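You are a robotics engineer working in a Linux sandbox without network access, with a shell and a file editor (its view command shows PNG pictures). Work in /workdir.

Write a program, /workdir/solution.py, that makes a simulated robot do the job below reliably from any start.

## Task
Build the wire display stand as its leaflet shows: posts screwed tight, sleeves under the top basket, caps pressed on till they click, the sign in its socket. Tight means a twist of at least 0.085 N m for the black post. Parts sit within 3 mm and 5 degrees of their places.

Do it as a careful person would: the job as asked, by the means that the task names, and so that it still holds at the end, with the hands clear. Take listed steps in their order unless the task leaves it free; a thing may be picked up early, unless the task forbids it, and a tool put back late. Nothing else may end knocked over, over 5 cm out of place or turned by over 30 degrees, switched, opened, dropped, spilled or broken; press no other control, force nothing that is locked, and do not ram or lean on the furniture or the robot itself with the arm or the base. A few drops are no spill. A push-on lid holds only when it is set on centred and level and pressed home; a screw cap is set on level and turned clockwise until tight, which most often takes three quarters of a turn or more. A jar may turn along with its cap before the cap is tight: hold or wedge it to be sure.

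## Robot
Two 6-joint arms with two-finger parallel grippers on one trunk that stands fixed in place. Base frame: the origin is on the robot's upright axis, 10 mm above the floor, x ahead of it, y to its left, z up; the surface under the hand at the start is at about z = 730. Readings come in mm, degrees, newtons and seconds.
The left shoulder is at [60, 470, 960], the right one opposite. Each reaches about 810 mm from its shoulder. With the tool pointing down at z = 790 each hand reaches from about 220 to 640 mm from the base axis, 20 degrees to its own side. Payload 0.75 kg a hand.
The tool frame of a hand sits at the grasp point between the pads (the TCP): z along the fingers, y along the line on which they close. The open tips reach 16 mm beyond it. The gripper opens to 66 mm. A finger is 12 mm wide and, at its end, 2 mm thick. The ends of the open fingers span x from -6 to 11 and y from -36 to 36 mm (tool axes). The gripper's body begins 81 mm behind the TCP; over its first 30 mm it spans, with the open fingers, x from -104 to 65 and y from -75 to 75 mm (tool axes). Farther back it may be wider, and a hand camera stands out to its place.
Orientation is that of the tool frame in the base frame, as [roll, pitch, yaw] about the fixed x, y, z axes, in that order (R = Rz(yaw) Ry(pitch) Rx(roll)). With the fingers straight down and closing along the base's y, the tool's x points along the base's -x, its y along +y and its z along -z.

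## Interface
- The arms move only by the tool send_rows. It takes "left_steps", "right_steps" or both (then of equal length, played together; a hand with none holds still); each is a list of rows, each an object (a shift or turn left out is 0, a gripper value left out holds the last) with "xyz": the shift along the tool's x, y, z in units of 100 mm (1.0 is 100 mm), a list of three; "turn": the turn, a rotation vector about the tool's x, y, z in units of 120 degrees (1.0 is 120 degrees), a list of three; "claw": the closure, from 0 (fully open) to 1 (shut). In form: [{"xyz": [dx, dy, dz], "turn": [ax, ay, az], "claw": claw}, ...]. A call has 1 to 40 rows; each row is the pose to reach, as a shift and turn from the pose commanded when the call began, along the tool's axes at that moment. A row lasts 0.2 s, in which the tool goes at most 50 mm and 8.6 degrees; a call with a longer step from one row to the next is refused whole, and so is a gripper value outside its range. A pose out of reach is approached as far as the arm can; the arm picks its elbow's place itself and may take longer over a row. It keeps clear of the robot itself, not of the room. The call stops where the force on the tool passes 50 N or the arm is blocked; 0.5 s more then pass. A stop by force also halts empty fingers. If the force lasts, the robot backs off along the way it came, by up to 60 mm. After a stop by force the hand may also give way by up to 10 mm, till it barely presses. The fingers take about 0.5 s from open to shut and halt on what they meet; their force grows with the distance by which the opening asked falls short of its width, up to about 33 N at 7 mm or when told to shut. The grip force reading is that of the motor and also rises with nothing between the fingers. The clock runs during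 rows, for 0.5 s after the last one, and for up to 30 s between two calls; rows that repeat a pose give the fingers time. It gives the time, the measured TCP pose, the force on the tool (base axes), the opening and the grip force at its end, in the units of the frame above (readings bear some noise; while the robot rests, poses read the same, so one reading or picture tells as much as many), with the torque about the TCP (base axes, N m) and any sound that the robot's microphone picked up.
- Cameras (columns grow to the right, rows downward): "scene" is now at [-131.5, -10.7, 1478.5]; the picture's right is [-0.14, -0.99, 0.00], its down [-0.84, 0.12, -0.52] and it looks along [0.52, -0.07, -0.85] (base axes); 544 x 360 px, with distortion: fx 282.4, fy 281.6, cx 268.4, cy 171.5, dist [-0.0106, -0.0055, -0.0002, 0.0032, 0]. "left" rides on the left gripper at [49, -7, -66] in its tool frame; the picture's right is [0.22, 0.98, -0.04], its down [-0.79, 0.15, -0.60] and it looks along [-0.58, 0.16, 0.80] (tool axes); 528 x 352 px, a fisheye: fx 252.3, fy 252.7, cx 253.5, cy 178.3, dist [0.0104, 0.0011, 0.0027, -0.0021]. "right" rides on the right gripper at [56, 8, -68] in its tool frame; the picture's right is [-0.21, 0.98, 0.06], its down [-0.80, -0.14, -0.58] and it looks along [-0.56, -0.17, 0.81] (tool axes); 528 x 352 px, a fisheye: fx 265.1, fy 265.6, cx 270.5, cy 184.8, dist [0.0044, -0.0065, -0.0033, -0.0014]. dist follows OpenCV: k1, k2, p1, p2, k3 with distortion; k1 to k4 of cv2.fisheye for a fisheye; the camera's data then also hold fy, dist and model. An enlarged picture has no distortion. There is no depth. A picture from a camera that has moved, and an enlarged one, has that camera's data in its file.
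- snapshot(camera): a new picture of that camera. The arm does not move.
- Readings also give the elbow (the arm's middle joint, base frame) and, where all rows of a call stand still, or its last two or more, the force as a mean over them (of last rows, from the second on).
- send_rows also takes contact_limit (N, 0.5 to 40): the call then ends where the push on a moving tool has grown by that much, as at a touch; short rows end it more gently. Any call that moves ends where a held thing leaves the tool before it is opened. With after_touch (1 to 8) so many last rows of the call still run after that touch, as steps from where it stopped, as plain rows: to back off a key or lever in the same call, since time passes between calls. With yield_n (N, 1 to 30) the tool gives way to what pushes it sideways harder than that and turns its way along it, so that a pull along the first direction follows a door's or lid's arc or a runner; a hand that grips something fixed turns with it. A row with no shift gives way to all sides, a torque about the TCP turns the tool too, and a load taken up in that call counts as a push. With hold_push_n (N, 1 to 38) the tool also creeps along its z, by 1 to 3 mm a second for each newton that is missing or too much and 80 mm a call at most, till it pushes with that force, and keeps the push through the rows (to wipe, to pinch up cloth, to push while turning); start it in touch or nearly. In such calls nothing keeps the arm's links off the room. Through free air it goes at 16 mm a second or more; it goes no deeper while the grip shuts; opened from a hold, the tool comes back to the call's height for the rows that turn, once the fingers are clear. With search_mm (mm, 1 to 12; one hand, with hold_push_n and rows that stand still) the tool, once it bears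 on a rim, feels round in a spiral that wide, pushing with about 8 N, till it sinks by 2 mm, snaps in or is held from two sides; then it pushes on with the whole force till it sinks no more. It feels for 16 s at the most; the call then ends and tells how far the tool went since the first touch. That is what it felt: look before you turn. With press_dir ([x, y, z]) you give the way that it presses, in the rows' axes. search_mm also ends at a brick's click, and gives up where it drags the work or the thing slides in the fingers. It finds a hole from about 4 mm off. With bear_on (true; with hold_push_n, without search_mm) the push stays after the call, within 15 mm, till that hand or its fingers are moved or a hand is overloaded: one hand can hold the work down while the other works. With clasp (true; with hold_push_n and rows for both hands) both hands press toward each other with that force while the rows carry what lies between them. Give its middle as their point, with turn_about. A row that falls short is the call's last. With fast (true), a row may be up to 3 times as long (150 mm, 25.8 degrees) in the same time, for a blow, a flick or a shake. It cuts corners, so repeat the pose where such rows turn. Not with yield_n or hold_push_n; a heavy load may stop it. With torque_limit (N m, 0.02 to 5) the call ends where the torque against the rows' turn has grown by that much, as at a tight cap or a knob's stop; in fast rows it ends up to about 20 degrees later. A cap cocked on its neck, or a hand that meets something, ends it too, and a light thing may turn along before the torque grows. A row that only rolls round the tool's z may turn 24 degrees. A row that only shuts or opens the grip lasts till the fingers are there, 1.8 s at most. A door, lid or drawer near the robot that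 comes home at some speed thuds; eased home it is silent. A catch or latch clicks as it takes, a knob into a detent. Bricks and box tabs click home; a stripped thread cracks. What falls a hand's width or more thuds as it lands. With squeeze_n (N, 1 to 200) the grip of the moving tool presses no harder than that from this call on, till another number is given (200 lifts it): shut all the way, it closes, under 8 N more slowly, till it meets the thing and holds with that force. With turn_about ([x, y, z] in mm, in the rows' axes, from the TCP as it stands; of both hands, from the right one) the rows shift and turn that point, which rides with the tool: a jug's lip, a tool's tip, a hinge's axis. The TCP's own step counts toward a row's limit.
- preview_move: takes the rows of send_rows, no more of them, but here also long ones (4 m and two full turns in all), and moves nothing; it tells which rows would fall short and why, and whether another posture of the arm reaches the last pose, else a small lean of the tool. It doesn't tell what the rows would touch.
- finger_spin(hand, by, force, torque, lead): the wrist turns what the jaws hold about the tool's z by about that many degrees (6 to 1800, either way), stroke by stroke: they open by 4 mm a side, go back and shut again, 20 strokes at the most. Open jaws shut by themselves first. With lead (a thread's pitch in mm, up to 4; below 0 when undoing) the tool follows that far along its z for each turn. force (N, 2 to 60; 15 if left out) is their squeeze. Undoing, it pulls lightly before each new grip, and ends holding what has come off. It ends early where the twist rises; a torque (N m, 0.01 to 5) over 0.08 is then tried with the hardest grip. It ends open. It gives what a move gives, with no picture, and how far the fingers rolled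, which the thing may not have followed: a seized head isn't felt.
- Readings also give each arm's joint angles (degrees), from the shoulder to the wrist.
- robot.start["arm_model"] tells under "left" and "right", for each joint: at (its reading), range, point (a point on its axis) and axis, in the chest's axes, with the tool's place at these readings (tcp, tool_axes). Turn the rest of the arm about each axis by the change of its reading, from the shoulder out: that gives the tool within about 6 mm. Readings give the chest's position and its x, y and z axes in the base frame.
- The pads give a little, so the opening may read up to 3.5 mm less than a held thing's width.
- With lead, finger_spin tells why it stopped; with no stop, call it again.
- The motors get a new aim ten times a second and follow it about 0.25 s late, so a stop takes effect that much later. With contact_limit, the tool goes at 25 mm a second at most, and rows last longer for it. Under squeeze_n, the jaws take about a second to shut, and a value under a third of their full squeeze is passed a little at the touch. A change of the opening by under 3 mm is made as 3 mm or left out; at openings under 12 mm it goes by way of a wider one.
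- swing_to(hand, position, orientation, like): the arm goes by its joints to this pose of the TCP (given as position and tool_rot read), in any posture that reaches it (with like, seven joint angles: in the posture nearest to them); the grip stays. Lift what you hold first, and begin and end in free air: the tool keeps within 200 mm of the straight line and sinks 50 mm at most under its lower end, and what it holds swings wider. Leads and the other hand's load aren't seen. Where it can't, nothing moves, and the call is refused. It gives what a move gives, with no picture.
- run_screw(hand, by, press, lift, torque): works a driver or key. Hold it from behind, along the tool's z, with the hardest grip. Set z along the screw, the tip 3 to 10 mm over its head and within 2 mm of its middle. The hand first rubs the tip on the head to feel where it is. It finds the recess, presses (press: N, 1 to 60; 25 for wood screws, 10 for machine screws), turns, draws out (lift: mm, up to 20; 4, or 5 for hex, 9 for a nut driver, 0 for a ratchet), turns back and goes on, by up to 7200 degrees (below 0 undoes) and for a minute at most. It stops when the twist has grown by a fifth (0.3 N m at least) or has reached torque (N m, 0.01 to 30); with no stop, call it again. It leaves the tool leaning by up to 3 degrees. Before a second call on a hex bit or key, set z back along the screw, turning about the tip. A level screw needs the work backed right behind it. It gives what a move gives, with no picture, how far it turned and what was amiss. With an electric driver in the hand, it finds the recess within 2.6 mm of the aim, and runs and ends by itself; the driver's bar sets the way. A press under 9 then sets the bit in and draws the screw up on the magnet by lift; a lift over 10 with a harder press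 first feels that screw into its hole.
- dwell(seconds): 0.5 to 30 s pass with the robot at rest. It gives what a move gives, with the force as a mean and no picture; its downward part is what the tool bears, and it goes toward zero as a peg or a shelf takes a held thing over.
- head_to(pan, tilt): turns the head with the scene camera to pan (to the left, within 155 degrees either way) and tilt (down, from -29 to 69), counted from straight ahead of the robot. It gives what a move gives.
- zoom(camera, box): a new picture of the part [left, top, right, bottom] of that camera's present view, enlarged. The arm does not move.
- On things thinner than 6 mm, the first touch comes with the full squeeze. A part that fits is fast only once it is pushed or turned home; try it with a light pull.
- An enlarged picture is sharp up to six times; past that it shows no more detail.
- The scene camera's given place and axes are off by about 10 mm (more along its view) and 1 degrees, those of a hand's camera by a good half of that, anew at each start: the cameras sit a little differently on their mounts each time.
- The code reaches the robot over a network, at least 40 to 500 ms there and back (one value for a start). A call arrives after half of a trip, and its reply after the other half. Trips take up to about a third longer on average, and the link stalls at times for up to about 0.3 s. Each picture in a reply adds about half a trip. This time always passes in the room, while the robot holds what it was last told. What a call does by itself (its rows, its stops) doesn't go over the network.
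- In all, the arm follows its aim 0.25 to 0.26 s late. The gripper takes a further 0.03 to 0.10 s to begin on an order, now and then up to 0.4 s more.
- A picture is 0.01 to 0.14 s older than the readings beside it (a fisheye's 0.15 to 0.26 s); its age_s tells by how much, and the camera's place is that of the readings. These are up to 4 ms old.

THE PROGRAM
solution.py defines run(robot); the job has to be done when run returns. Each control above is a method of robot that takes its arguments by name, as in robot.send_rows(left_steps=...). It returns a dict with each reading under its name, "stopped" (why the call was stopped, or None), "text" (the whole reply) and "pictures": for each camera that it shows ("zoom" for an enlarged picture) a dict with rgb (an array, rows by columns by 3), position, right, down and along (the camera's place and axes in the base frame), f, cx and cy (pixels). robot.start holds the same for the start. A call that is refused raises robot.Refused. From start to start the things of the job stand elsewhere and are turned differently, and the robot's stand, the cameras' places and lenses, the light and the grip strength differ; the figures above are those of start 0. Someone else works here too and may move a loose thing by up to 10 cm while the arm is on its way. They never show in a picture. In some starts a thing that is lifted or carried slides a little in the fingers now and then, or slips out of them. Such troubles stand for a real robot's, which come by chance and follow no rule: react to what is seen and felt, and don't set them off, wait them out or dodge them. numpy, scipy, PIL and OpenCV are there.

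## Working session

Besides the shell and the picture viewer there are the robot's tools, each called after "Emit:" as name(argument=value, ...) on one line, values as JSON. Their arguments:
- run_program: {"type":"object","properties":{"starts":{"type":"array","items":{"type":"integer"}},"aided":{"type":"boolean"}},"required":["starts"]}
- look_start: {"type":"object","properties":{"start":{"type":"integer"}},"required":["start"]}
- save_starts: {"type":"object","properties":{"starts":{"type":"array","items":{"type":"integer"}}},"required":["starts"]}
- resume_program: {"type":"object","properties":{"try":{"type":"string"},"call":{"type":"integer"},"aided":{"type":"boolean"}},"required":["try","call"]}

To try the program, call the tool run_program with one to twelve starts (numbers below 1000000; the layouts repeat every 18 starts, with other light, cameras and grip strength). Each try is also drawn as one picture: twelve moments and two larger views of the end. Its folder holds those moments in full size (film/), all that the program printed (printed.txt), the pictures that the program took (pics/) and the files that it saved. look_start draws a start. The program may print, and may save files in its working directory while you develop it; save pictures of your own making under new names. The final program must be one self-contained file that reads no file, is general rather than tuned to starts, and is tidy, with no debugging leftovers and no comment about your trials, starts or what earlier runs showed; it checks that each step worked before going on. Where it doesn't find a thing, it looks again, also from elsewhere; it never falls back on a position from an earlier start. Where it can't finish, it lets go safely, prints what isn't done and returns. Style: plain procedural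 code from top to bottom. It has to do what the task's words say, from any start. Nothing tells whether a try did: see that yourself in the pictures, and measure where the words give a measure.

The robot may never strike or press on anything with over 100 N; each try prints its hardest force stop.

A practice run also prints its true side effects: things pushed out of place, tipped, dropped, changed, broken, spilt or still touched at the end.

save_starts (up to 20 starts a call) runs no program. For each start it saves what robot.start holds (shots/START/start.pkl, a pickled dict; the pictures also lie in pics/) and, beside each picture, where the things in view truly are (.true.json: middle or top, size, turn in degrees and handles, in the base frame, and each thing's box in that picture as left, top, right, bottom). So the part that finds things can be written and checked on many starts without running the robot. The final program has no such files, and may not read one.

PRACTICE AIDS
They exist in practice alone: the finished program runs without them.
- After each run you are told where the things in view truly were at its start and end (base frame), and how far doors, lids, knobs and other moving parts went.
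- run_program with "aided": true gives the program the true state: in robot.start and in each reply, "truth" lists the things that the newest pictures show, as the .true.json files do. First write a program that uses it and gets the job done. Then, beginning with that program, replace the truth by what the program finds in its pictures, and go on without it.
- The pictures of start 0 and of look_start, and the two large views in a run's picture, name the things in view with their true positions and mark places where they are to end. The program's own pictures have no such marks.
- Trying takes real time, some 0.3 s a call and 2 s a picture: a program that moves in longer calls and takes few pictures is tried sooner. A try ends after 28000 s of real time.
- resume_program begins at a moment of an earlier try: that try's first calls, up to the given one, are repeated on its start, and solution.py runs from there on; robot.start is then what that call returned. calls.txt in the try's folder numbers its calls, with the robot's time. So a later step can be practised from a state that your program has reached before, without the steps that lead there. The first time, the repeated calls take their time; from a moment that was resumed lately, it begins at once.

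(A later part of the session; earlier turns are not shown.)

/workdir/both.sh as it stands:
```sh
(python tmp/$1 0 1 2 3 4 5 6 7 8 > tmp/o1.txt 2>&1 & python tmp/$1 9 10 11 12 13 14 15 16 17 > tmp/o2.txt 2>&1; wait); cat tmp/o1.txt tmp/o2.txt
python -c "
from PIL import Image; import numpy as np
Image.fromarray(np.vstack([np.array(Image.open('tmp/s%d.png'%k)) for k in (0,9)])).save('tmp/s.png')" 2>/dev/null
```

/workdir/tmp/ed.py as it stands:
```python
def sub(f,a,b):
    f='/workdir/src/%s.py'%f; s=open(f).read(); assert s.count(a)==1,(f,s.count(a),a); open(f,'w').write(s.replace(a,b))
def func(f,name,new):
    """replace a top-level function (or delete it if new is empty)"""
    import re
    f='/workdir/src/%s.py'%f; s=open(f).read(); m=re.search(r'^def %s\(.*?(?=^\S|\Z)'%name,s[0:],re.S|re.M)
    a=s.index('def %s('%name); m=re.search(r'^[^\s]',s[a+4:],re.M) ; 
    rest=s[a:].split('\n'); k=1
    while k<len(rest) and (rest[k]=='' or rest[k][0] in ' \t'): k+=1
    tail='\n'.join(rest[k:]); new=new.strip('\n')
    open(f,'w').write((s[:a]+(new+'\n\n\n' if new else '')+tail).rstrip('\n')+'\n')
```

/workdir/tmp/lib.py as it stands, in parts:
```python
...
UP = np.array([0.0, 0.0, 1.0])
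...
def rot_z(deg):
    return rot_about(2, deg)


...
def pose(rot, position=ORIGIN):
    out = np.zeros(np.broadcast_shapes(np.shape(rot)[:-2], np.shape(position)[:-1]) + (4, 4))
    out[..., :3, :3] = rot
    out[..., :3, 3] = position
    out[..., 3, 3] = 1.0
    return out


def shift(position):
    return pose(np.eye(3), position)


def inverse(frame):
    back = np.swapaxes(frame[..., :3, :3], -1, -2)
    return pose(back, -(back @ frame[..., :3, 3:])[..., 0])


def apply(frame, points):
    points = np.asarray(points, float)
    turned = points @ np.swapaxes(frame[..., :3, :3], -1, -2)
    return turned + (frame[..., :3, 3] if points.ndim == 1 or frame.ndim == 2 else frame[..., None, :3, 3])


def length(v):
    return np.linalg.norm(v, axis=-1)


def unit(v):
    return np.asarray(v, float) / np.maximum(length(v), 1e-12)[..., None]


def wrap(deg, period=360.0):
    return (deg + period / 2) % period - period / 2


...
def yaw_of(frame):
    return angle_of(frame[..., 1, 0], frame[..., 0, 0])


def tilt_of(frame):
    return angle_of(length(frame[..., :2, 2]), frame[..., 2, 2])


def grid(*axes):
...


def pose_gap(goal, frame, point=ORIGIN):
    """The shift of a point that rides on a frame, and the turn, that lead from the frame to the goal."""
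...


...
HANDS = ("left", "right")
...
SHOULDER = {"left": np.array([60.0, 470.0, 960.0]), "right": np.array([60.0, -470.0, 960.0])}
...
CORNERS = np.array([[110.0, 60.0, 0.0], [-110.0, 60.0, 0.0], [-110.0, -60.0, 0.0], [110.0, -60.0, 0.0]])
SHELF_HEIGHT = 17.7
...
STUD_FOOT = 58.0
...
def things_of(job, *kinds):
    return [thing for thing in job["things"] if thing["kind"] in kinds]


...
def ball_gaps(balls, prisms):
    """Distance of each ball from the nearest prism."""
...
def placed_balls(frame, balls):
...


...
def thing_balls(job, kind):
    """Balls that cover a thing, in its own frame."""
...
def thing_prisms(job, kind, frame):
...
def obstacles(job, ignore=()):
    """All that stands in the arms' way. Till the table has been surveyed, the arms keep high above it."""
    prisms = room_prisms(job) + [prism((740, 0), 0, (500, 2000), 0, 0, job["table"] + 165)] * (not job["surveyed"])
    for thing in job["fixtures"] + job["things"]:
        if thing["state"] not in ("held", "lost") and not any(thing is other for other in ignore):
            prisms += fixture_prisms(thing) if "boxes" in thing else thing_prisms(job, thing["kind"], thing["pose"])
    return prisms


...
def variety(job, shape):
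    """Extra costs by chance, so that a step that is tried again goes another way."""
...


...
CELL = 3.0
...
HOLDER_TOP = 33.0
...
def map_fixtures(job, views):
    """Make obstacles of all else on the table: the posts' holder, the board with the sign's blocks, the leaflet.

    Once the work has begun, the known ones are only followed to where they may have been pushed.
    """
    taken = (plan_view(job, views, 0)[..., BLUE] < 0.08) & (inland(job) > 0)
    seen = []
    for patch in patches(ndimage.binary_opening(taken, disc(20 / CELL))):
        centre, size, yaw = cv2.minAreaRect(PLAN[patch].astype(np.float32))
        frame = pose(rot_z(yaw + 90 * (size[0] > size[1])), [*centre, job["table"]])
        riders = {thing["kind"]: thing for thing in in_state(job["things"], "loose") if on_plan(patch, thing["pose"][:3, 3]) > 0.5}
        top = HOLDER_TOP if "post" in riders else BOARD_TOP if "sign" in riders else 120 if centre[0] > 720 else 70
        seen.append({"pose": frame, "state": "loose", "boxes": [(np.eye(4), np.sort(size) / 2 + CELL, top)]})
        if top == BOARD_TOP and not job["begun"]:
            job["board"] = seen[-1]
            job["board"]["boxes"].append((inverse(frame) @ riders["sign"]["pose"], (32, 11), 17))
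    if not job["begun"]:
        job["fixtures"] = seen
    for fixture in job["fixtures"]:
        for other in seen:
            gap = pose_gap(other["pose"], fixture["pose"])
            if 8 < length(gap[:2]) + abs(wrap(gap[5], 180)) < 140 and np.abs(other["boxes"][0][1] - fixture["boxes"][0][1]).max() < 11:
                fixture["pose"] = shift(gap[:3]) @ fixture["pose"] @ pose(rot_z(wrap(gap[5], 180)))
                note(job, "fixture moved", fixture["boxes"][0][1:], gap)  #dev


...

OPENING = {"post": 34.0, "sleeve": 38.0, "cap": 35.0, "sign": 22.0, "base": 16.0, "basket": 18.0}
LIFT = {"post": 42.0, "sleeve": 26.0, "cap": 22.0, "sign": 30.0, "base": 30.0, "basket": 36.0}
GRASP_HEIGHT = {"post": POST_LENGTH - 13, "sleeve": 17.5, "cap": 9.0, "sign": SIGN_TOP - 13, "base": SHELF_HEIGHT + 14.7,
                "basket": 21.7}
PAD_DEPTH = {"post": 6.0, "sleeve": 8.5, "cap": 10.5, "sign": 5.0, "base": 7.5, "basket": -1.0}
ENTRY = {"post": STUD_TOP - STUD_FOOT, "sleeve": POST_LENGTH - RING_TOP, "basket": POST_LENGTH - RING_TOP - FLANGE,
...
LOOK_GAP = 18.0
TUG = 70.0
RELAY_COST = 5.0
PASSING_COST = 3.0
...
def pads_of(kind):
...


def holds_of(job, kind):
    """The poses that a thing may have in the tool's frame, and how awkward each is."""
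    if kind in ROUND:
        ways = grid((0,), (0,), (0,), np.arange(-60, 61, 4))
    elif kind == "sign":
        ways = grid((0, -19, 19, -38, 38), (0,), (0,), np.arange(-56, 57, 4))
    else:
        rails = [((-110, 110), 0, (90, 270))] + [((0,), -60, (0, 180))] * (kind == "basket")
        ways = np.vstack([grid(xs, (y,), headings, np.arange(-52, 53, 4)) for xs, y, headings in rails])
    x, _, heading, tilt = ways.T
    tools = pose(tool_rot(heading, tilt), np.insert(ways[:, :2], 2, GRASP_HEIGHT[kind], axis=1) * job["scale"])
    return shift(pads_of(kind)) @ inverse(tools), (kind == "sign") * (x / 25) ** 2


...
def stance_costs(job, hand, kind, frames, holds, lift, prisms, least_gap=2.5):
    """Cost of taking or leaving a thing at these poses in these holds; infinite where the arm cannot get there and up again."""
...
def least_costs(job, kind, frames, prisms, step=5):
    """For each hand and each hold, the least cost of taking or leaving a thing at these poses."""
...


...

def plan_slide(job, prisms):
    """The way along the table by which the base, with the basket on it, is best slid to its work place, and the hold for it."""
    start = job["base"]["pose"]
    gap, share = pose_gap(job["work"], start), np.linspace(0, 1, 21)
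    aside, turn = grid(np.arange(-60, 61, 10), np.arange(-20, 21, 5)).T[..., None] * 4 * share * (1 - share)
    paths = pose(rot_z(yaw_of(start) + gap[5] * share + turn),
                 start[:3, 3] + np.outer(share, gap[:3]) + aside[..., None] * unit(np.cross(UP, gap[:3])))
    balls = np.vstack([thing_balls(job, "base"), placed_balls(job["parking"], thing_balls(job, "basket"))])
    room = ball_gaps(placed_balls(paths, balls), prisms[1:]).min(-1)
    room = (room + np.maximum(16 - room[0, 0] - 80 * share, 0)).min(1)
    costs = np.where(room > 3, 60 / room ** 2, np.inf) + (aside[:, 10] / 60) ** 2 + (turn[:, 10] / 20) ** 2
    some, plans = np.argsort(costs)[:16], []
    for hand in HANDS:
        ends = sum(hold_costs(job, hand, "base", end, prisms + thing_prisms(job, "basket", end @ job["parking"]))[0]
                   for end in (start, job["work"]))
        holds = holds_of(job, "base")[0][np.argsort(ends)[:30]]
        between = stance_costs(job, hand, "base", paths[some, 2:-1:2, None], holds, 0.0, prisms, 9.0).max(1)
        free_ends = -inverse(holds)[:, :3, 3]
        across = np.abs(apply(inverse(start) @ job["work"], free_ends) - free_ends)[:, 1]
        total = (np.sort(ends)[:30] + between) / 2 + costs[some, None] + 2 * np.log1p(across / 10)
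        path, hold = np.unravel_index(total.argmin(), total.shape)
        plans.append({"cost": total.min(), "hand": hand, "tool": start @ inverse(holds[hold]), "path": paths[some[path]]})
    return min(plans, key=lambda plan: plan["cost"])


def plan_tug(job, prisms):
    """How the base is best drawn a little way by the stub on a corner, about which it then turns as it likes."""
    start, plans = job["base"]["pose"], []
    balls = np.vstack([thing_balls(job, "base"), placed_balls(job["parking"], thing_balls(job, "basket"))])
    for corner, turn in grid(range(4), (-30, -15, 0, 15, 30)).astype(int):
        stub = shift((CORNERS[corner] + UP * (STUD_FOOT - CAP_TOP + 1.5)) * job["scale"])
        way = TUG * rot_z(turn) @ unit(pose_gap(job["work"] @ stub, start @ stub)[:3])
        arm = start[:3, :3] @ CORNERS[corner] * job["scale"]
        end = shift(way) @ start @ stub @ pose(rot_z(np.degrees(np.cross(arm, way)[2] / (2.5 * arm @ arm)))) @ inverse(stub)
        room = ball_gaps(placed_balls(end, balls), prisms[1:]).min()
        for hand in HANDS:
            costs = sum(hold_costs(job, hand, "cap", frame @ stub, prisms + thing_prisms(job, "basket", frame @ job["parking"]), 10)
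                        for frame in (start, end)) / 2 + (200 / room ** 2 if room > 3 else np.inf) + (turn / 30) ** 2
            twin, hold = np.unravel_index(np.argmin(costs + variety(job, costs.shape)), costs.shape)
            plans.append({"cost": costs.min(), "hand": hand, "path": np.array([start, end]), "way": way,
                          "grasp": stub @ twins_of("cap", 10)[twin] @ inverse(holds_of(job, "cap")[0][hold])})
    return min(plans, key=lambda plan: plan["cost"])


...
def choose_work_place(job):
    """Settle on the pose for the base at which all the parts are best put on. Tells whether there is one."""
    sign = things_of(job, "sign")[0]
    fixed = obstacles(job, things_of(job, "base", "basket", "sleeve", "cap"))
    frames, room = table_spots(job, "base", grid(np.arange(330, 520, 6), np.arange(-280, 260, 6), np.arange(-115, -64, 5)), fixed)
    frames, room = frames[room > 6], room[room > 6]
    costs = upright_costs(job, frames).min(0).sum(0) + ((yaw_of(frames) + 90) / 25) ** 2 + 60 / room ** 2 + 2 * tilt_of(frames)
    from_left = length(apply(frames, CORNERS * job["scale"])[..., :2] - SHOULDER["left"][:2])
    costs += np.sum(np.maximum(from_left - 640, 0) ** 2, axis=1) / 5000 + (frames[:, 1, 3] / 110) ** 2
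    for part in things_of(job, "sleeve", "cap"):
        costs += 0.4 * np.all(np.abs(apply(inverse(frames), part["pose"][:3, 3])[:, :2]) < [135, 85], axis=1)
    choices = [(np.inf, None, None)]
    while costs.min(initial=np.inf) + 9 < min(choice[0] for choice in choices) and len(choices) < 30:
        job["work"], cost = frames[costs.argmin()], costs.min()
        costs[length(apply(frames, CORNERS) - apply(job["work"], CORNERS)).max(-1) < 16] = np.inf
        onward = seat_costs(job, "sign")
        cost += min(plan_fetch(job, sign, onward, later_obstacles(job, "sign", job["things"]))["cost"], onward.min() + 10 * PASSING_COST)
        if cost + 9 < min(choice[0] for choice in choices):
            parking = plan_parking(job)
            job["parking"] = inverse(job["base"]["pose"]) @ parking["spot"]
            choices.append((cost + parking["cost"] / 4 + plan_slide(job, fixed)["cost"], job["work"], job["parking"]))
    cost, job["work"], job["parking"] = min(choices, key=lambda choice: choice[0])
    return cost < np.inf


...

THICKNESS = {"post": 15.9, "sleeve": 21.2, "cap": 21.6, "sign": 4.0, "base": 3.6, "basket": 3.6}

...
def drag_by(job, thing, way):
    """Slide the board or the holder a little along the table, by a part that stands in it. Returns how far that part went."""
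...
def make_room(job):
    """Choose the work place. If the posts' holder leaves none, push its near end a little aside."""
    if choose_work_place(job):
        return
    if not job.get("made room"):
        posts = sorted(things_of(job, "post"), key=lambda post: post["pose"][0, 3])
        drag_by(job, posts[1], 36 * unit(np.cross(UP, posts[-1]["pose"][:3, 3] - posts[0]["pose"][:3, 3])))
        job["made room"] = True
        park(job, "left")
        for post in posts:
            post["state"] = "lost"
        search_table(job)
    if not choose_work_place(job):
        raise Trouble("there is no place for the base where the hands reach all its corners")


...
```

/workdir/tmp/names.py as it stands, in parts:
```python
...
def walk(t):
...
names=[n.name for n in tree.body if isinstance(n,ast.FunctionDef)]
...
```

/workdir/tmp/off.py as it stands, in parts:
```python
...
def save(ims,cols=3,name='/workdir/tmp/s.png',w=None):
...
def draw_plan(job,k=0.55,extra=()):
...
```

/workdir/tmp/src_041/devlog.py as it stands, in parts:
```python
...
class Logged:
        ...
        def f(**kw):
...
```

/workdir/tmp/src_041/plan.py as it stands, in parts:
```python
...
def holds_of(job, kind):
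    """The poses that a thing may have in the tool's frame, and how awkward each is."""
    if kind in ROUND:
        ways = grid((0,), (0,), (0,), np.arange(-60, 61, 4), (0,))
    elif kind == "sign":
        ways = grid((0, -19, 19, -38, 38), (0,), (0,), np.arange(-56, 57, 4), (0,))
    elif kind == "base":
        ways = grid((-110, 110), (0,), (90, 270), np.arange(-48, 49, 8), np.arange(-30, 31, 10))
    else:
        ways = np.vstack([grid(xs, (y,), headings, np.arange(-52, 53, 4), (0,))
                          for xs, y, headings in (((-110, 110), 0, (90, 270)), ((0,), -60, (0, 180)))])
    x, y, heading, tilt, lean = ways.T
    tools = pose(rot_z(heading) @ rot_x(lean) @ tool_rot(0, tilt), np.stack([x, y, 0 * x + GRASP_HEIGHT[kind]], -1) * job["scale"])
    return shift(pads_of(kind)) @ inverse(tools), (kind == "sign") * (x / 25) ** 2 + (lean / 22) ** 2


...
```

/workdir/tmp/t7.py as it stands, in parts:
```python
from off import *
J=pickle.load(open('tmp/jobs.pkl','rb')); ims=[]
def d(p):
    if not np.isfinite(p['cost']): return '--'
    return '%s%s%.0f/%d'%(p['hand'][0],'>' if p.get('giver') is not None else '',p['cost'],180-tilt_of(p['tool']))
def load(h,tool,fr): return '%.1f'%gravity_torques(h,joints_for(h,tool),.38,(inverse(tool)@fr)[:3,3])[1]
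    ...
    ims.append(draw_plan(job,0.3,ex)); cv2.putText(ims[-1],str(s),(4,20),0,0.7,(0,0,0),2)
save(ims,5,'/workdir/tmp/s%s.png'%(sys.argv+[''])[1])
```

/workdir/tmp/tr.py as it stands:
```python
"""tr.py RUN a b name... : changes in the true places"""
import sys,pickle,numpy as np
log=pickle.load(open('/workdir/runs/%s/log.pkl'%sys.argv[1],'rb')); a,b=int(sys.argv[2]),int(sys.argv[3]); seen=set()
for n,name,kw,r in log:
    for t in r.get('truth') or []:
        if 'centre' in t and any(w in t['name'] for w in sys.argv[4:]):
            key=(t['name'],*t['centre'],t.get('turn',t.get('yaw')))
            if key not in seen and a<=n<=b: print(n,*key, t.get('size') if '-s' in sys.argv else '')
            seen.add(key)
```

```bash
cd /workdir/tmp
python - <<'EOF'
from ed import *
func('plan','plan_tug','')
sub('plan','TUG = 70.0\n','')
sub('plan','"base": 16.0,','"base": 32.0,')
sub('plan','"base": 30.0,','"base": 34.0,')
sub('plan','''"base": SHELF_HEIGHT + 14.7,
                "basket": 21.7}''','''"base": STUD_FOOT - 5.5, "basket": 21.7}''')
sub('plan','"base": 7.5,','"base": 10.5,')
sub('skills','"base": 3.6,','"base": 15.6,')
sub('plan','''    else:
        rails = [((-110, 110), 0, (90, 270))] + [((0,), -60, (0, 180))] * (kind == "basket")
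        ways = np.vstack([grid(xs, (y,), headings, np.arange(-52, 53, 4)) for xs, y, headings in rails])
''','''    elif kind == "base":
        ways = np.vstack([grid((x,), (y,), np.arange(0, 360, 15), np.arange(-48, 49, 6)) for x, y, _ in CORNERS])
    else:
        ways = np.vstack([grid(xs, (y,), headings, np.arange(-52, 53, 4))
                          for xs, y, headings in (((-110, 110), 0, (90, 270)), ((0,), -60, (0, 180)))])
''')
sub('plan','''    return shift(pads_of(kind)) @ inverse(tools), (kind == "sign") * (x / 25) ** 2
''','''    holds = shift(pads_of(kind)) @ inverse(tools)
    return holds, (kind == "sign") * (x / 25) ** 2 + (kind == "base") * np.maximum(holds[:, 0, 3] / 60 + 0.7, 0) ** 2
''')
func('plan','plan_slide','''
def tugged(job, frames, corners, ways):
    """The poses that the base passes when a corner is drawn along a way: it turns such that its feet slide least."""
    feet, turns, path = CORNERS * job["scale"], np.linspace(-0.6, 0.6, 61), [frames]
    step = ways / 12
    for _ in range(12):
        hitch = (path[-1] @ shift(feet[corners]))[:, :3, 3]
        swirl = np.radians(np.cross(UP, apply(path[-1], feet) - hitch[:, None]))
        turn = turns[length(unit(step)[:, None] + turns[:, None, None, None] * swirl).sum(-1).argmin(0)]
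        path.append(pose(rot_z(turn * length(step)), hitch + step) @ shift(-hitch) @ path[-1])
    return np.stack(path, 1)


def off_work_place(job, frames):
    return length(apply(frames, CORNERS) - apply(job["work"], CORNERS)).max(-1)


def base_walks(job, prisms, first_costs):
    """Ways to walk the base to its work place, corner by corner, the best first: cost, corners, and the poses of each go."""
    feet = CORNERS * job["scale"]
    balls = np.vstack([thing_balls(job, "base"), placed_balls(job["parking"], thing_balls(job, "basket"))])
    balls, prisms = balls[length(balls[:, :2]) > 90], [one for one in prisms if one[-1] > job["table"] + 1]
    walks, whole = [(0.0, [], [job["base"]["pose"][None]])], []
    for go in range(6):
        which, corner, share, aside = grid(range(len(walks)), range(4), (0.25, 0.4, 0.55, 0.7, 0.85, 1.0), (-24, -12, 0, 12, 24)).T
        which, corner = which.astype(int), corner.astype(int)
        starts = np.array([walk[2][-1][-1] for walk in walks])[which]
        hitch = (starts @ shift(feet[corner]))[:, :3, 3]
        ways = (rot_z(aside) @ (apply(job["work"], feet)[corner] - hitch)[..., None])[..., 0] * share[:, None] * [1, 1, 0]
        paths = tugged(job, starts, corner, ways)
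        room = np.minimum(ball_gaps(placed_balls(paths[:, ::3], balls), prisms).min(-1),
                          apply(inverse(job["corner"]) @ paths[:, ::3], feet)[..., 0].min(-1) - 4)
        room = np.maximum(room[:, 1:] + np.maximum(5 - room[:, :1], 0), 1e-3).min(1)
        reach = np.min([length(hitch[:, :2] - SHOULDER[hand][:2]) for hand in HANDS], axis=0)
        costs = (np.array([walk[0] for walk in walks])[which] + 1 + ((3 + length(ways) / 12) / room) ** 2
                 + (wrap(yaw_of(paths[:, -1]) - yaw_of(starts)) / 40) ** 2
                 + (np.maximum(reach - 560, 0) ** 2 / 3000 if go else first_costs[corner]))
        missing = off_work_place(job, paths[:, -1])
        order = np.argsort(costs + np.sqrt(missing) / 3)
        order = order[np.sort(np.unique(((which * 4 + corner) * 100 + share * 20)[order], return_index=True)[1])]
        longer = [(costs[k], walks[which[k]][1] + [corner[k]], walks[which[k]][2] + [paths[k]]) for k in order[:24]]
        whole += [(cost + (missing[k] / 5) ** 2, corners, goes[1:]) for (cost, corners, goes), k in zip(longer, order)]
        walks = [walk for walk in longer if walk[0] + 1 < min(one[0] for one in whole)][:16]
        if not walks:
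            break
    return sorted(whole, key=lambda walk: walk[0])


def plan_slide(job, prisms):
    """The next go of the base's walk, with the basket on it: the hand, its hold and the path; and the poses of the whole walk."""
    start = job["base"]["pose"]
    holds, awkward = holds_of(job, "base")
    first = least_costs(job, "base", start, prisms + thing_prisms(job, "basket", start @ job["parking"])).reshape(2, 4, -1)
    plans = []
    for cost, corners, goes in base_walks(job, prisms, first.min((0, 2)) / 2)[:12]:
        for hand, costs in zip(HANDS, first[:, corners[0]]):
            some = corners[0] * len(costs) + np.argsort(costs)[:80]
            later = [stance_costs(job, hand, "base", frame, holds[some], LIFT["base"], prisms + thing_prisms(job, "basket", frame @ job["parking"]))
                     for frame in goes[0][3::3]]
            along = inverse(start @ inverse(holds[some]))[:, 1, :3] @ unit(pose_gap(goes[0][-1], start, CORNERS[corners[0]])[:3])
            total = cost + (np.sort(costs)[:80] + np.max(later, axis=0) + awkward[some]) / 2 - 0.5 * along ** 2
            hold = holds[some[np.argmin(total + variety(job, len(total)))]]
            plans.append({"cost": total.min(), "hand": hand, "tool": start @ inverse(hold), "path": goes[0], "walk": np.vstack(goes)})
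    return min(plans, key=lambda plan: plan["cost"])
''')
sub('plan',' + 60 / room ** 2 + 2 * tilt_of(frames)',' + 150 / room ** 2')
sub('survey','np.sort(size) / 2 + CELL, top)','np.sort(size) / 2 + CELL * (top != HOLDER_TOP), top)')
sub('steps','drag_by(job, posts[1], 36 *','drag_by(job, posts[1], 48 *')
EOF
cd ..; ./build.sh; grep -n -A2 'def wrap\|def unit\|def apply' tmp/lib.py;  cat > tmp/w4.py <<'EOF'
from off import *
J=pickle.load(open('tmp/jobs.pkl','rb')); ims=[]
def d(p): return '%s%.0f/%d'%(p['hand'][0],p['cost'],180-tilt_of(p.get('tool',p.get('grasp'))))
for s,job in J.items():
    if str(s) not in sys.argv: continue
    H=[f for f in job['fixtures'] if f['boxes'][0][2]==33][0]; H['boxes'][0][1][:]-=3
    if s==8:
        T=shift([1,34,0])@H['pose']@pose(rot_z(-15))@inverse(H['pose'])
        for p in things_of(job,'post')+[H]: p['pose']=T@p['pose']
    t0=time.time(); ok=choose_work_place(job); t1=time.time()
    if not ok: print(s,'none'); continue
    P=obstacles(job,things_of(job,'base','basket','sleeve','cap')); o=[job['work'][:2,3].round(),yaw_of(job['work']).round()]; ex=[]; b0=job['base']['pose']
    for k in range(8):
        p=plan_slide(job,P); e=p['path'][-1]; o+=[d(p),'(%.0f %.0f n%d)'%(yaw_of(e),off_work_place(job,e),len(p['walk'])/13)]; job['base']['pose']=e; ex.append(('base',e,(0,160,160) if k%2 else (0,0,255)))
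        if off_work_place(job,e)<6: break
    print(s,*o,'%.0fs %.0fs'%(t1-t0,time.time()-t1),flush=True); job['base']['pose']=b0; job['basket']['pose']=shift([2000,0,0])
    ims.append(draw_plan(job,0.42,ex)[:,110:-60]); ims[-1]=cv2.putText(ims[-1].copy(),str(s),(4,20),0,0.7,(0,0,0),2)
save(ims,5,'/workdir/tmp/s%s.png'%(sys.argv+[''])[1])
EOF
./both.sh w4.py
```

```text
71:def apply(frame, points):
72-    points = np.asarray(points, float)
73-    turned = points @ np.swapaxes(frame[..., :3, :3], -1, -2)
--
81:def unit(v):
82-    return np.asarray(v, float) / np.maximum(length(v), 1e-12)[..., None]
83-
--
85:def wrap(deg, period=360.0):
86-    return (deg + period / 2) % period - period / 2
87-
0 [420.  38.] -100.0 r6/30 (-126 113 n3) l3/0 (-103 27 n2) r1/0 (-100 0 n1) 2s 2s
1 [420.  50.] -100.0 r6/24 (-134 180 n3) l4/0 (-97 53 n2) r2/0 (-100 2 n1) 2s 2s
2 [414. 200.] -95.0 l5/0 (-54 171 n3) l3/5 (-94 3 n1) 3s 1s
3 [372.  62.] -95.0 r6/24 (-137 169 n3) l3/0 (-103 41 n2) l1/0 (-95 0 n1) 2s 2s
4 [384.  32.] -90.0 r4/12 (-130 170 n2) l2/0 (-89 2 n1) 2s 2s
5 [390.  20.] -90.0 l5/18 (-53 184 n3) r3/0 (-83 63 n2) r1/0 (-91 4 n1) 2s 2s
6 [390.  50.] -90.0 l7/0 (-58 222 n3) l5/0 (-55 155 n3) r3/12 (-74 75 n2) r2/0 (-89 3 n1) 4s 3s
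7 [396.  26.] -90.0 r7/30 (-125 163 n3) l4/0 (-93 39 n2) r2/0 (-89 4 n1) 2s 2s
8 [420. -22.] -90.0 r10/30 (-61 173 n4) r4/0 (-83 81 n3) r2/0 (-94 27 n2) l1/0 (-90 1 n1) 2s 3s
9 [372.  56.] -95.0 l5/0 (-60 219 n3) l4/5 (-87 39 n2) r1/6 (-95 2 n1) 2s 2s
10 [396.  20.] -90.0 r6/12 (-128 166 n3) l3/0 (-88 10 n2) r1/0 (-90 0 n1) 3s 2s
11 [408.   2.] -95.0 r6/24 (-120 127 n3) l3/0 (-91 19 n2) r1/0 (-95 0 n1) 12s 2s
12 [396.  92.] -110.0 l6/12 (-135 139 n3) l4/12 (-107 46 n2) r1/6 (-110 0 n1) 3s 2s
13 [414. 188.] -95.0 l9/24 (-54 249 n4) l4/0 (-66 117 n3) r3/18 (-93 9 n2) l1/0 (-95 0 n1) 3s 3s
14 [414.  32.] -95.0 r6/24 (-125 175 n3) l3/0 (-90 63 n2) r1/0 (-95 0 n1) 3s 2s
15 [402.  80.] -110.0 r8/24 (-133 122 n3) l3/5 (-113 56 n2) l1/5 (-110 1 n1) 2s 2s
16 [402.  14.] -100.0 l8/36 (-65 152 n2) r2/0 (-101 3 n1) 18s 1s
17 [396.  26.] -95.0 r5/12 (-126 153 n3) l3/0 (-91 18 n2) r1/0 (-95 1 n1) 1s 2s
```

View /workdir/tmp/s.png

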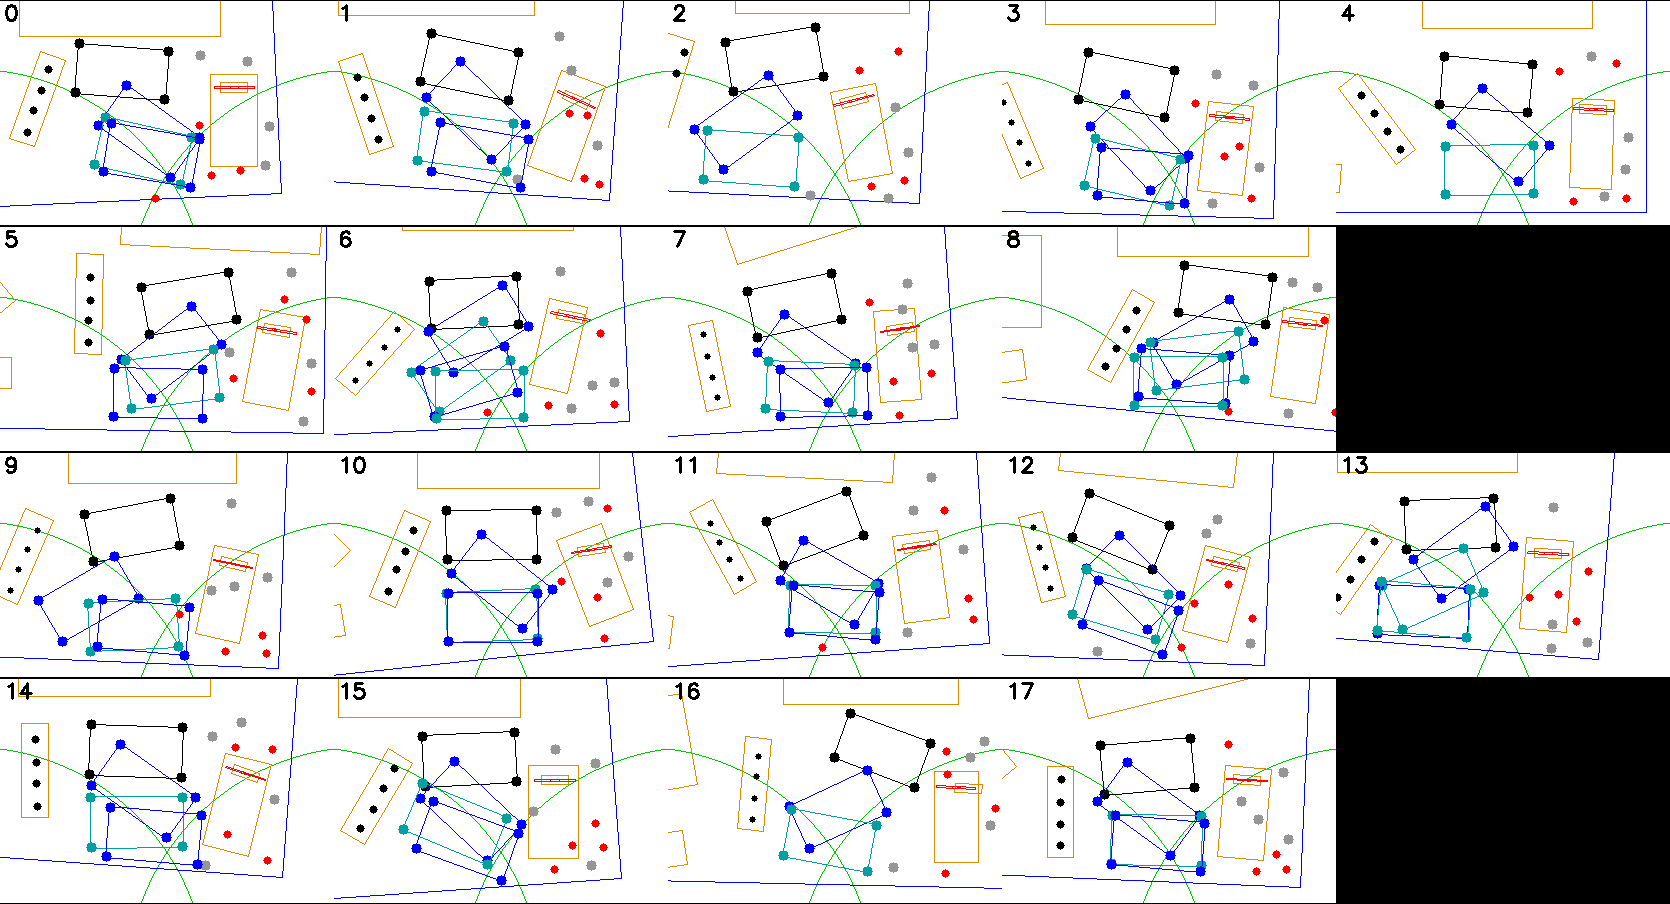

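```bash
cd /workdir; sed -n '1,125p' src/calib.py
```

```text
# ---------------------------------------------------------------- looking

CLEAR_SIGHT = unit([-0.37, 0.0, 0.93])      # from the camera, in the tool's axes: past the fingertips
PARKED = np.array([30.0, -30.0, 130.0, 0.0, 55.0, 0.0])


def park(job, hand):
    """Draw an arm back from the table, rolling the hand if its load needs the room."""
    now = true_joints(job, hand)
    if np.abs(now - PARKED)[:5].max() > 8:
        q = PARKED + np.outer(np.arange(-120, 121, 30), np.eye(6)[5])
        room = np.minimum(free_room(job, hand, q, hand_balls(job, hand), obstacles(job)), 60)
        ahead = arm_balls(hand, q, hand_balls(job, hand))[..., 0].max(-1) * bool(job[hand]["load"])
        travel(job, hand, q[np.argmax(room - np.abs(q[:, 5]) / 10 - ahead / 10)])


def viewpoints(job, hand, target, distances, rolls=(0,), margin=22.0, ignore=()):
    """Joint angles from which a hand's camera has the target in clear sight, and the camera's places there."""
    heading, tilt, roll, distance = grid(np.arange(-60, 61, 15), np.arange(-20, 61, 10), rolls, distances).T
    rots = tool_rot(bearing(hand, target) + heading, tilt, roll)
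    cameras = target - distance[:, None] * (rots @ CLEAR_SIGHT)
    q = joints_for(hand, pose(rots, cameras - rots @ job[hand]["mount"][:3, 3]))
    good = np.abs(q[:, 4]) > 12
    q, cameras = q[good], cameras[good]
    good = free_room(job, hand, q, hand_balls(job, hand), obstacles(job)) > margin
    if job["surveyed"]:
        sight = target + unit(cameras - target)[:, None] * np.arange(30.0, min(distances), 8.0)[:, None]
        seen = good & (ball_gaps(np.insert(sight, 3, 0.0, axis=-1), obstacles(job, ignore)).min(-1) > 8)
        good = seen if seen.any() else good
    return q[good], cameras[good]


def variety(job, shape):
    """Extra costs by chance, so that a step that is tried again goes another way."""
    return min(job["attempt"], 2) * job["chance"].uniform(size=shape)


def askance_cost(cameras, things):
    """How much a sign among these things shows only its edge to cameras at these places."""
    return sum(10 * np.maximum(0.6 - np.abs(unit(apply(inverse(thing["pose"]), cameras) - 50 * UP)[:, 1]), 0)
               for thing in things if thing["kind"] == "sign")


def face(job, hand, target, distances=(200, 250, 300, 360, 440), avoid=(), things=()):
    """Turn a hand's camera on a point, from steeply above if it can, and from elsewhere than the places to avoid."""
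    q, cameras = viewpoints(job, hand, target, distances, (-60, 0, 60), ignore=things)
    if not len(q):
        raise Trouble("the %s hand finds no place to look from" % hand)
    cost = length(cameras - target) / 100 - 4 * unit(cameras - target)[:, 2] + length(q - true_joints(job, hand)) / 120
    cost += askance_cost(cameras, things) + variety(job, len(q))
    for place in avoid:
        cost += 4 * np.exp(-length(unit(cameras - target) - unit(place - target)) ** 2 / 0.15)
    travel(job, hand, q[np.argmin(cost)])
    return cameras[np.argmin(cost)]


def search_shelf(pic, rods, frames, hidden, blurs):
    """Among guessed poses (in the camera's frame) and their offspring, the one that lays the rods best on dark lines."""
    chance = np.random.default_rng(1)
    seen = (hidden == 0).astype(np.float32)
    dark = np.clip(0.9 - tints(pic).max(-1), 0, 1) * seen
    for blur in blurs:
        points = points_along(rods[(rods[:, 6] > 1.5) | (blur < 4)], max(12.0, 2.2 * blur))
        sigma = blur * pic["f"] / np.median(length(frames[:, :3, 3]))
        fine, wide = (cv2.GaussianBlur(dark, (0, 0), s) / (cv2.GaussianBlur(seen, (0, 0), s) + 1e-3) for s in (sigma, 3 * sigma))
        lines = (fine - wide) * seen
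        scores = np.concatenate([sample(lines, project(pic, apply(some, points[:, :3])), 0) @ (points[:, 3] * points[:, 4])
                                 for some in np.array_split(frames, 1 + len(frames) // 2000)])
        best = frames[np.argsort(-scores)[:40]]
        parents = np.repeat(best, 30, axis=0)
        noise = chance.normal(size=(len(parents), 7)) * blur
        frames = np.vstack([best, shift(0.5 * noise[:, :3] + 1.5 * noise[:, 3:4] * unit(parents[:, :3, 3]))
                            @ parents @ pose(rot_of(noise[:, 4:] * [0.3, 0.3, 0.35]))])
    return best[0]


def fit_shelf(job, pic, kind, frame, reaches=(5, 3, 2, 1.5, 1.5), hidden=None):
    return fit_shape(pic, tints(pic).max(-1), shape_of(job, kind), frame, doubt_of(5, 20), reaches, hidden)


def shelves_in(job, pic):
    """Search a whole picture for the two wire shelves and tell the base from the basket."""
    x, y, yaw = grid(np.arange(340, 740, 9), np.arange(-330, 330, 9), np.arange(-180, 0, 7.5)).T
    guesses = inverse(pic["pose"]) @ pose(rot_z(yaw), np.stack([x, y, np.full_like(x, job["table"] + 9)], -1))
    hidden, found = cv2.dilate(pic["hidden"], disc(10)), []
    for _ in range(2):
        frame = search_shelf(pic, rods_of(job, "basket"), guesses, hidden, (7, 6, 5, 4, 3, 2.5, 2, 1.5))
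        found.append({"basket": fit_shelf(job, pic, "basket", frame),
                      "base": fit_shelf(job, pic, "base", frame @ shift(-UP * SHELF_HEIGHT * job["scale"]))})
        corners = project(pic, apply(frame, np.vstack([CORNERS * 1.1, CORNERS * 1.1 + 24 * UP])))
        cv2.fillConvexPoly(hidden, cv2.convexHull(corners.astype(np.int32)), 255)
    pairs = [{"base": first["base"], "basket": second["basket"]} for first, second in (found, found[::-1])]
    return max(pairs, key=lambda pair: pair["base"]["share"] + pair["basket"]["share"])


# ---------------------------------------------------------------- finding out how arms and cameras truly stand
#
# The unknowns are, for each arm, 18 joint errors and its camera's turn and shift; then the kit's scale,
# the table's height, and x, y and yaw of the base and of the basket.

ARM_DOUBT = np.array([1.5, 1.5, 1.5, 3, 3, 3, 0.001, 0.1, 0.1, 0.3, 0.3, 0.3] + [0.08] * 6 + [0.6] * 3 + [5.0] * 3)
FIRST_DOUBT = np.concatenate([ARM_DOUBT, ARM_DOUBT, [0.03, 12.0], np.full(6, 200.0)])
FIRST_UNKNOWN = {"left": 0, "right": 24, "scale": 48, "table": 49, "base": 50, "basket": 53}


def use_unknowns(job, unknowns):
    job.update(unknowns=unknowns, scale=unknowns[FIRST_UNKNOWN["scale"]], table=unknowns[FIRST_UNKNOWN["table"]])
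    for hand in HANDS:
        own = unknowns[FIRST_UNKNOWN[hand]:][:24]
        job[hand].update(errors=own[:18], mount=job[hand]["told_mount"] @ pose(rot_of(own[18:21]), own[21:]))
    for kind in ("base", "basket"):
        x, y, yaw = unknowns[FIRST_UNKNOWN[kind]:][:3]
        job[kind]["pose"] = pose(rot_z(yaw), [x, y, job["table"]])


def sighting_slopes(job, hand, kind, q, gravity, way):
    """The camera's pose, and how each unknown turns and shifts a shelf's seen pose against its supposed one."""
    tool, points, axes = chain(hand, q + joint_errors(job[hand]["errors"], gravity, way))
    camera, place = tool @ job[hand]["mount"], job[kind]["pose"][:3, 3]
    by_joint = np.hstack([axes, np.radians(np.cross(axes, place - points))]).T
    own_axes = camera[:3, :3]
    slopes = np.zeros((6, len(FIRST_DOUBT)))
    slopes[:, FIRST_UNKNOWN[hand]:][:, :24] = np.hstack([
```

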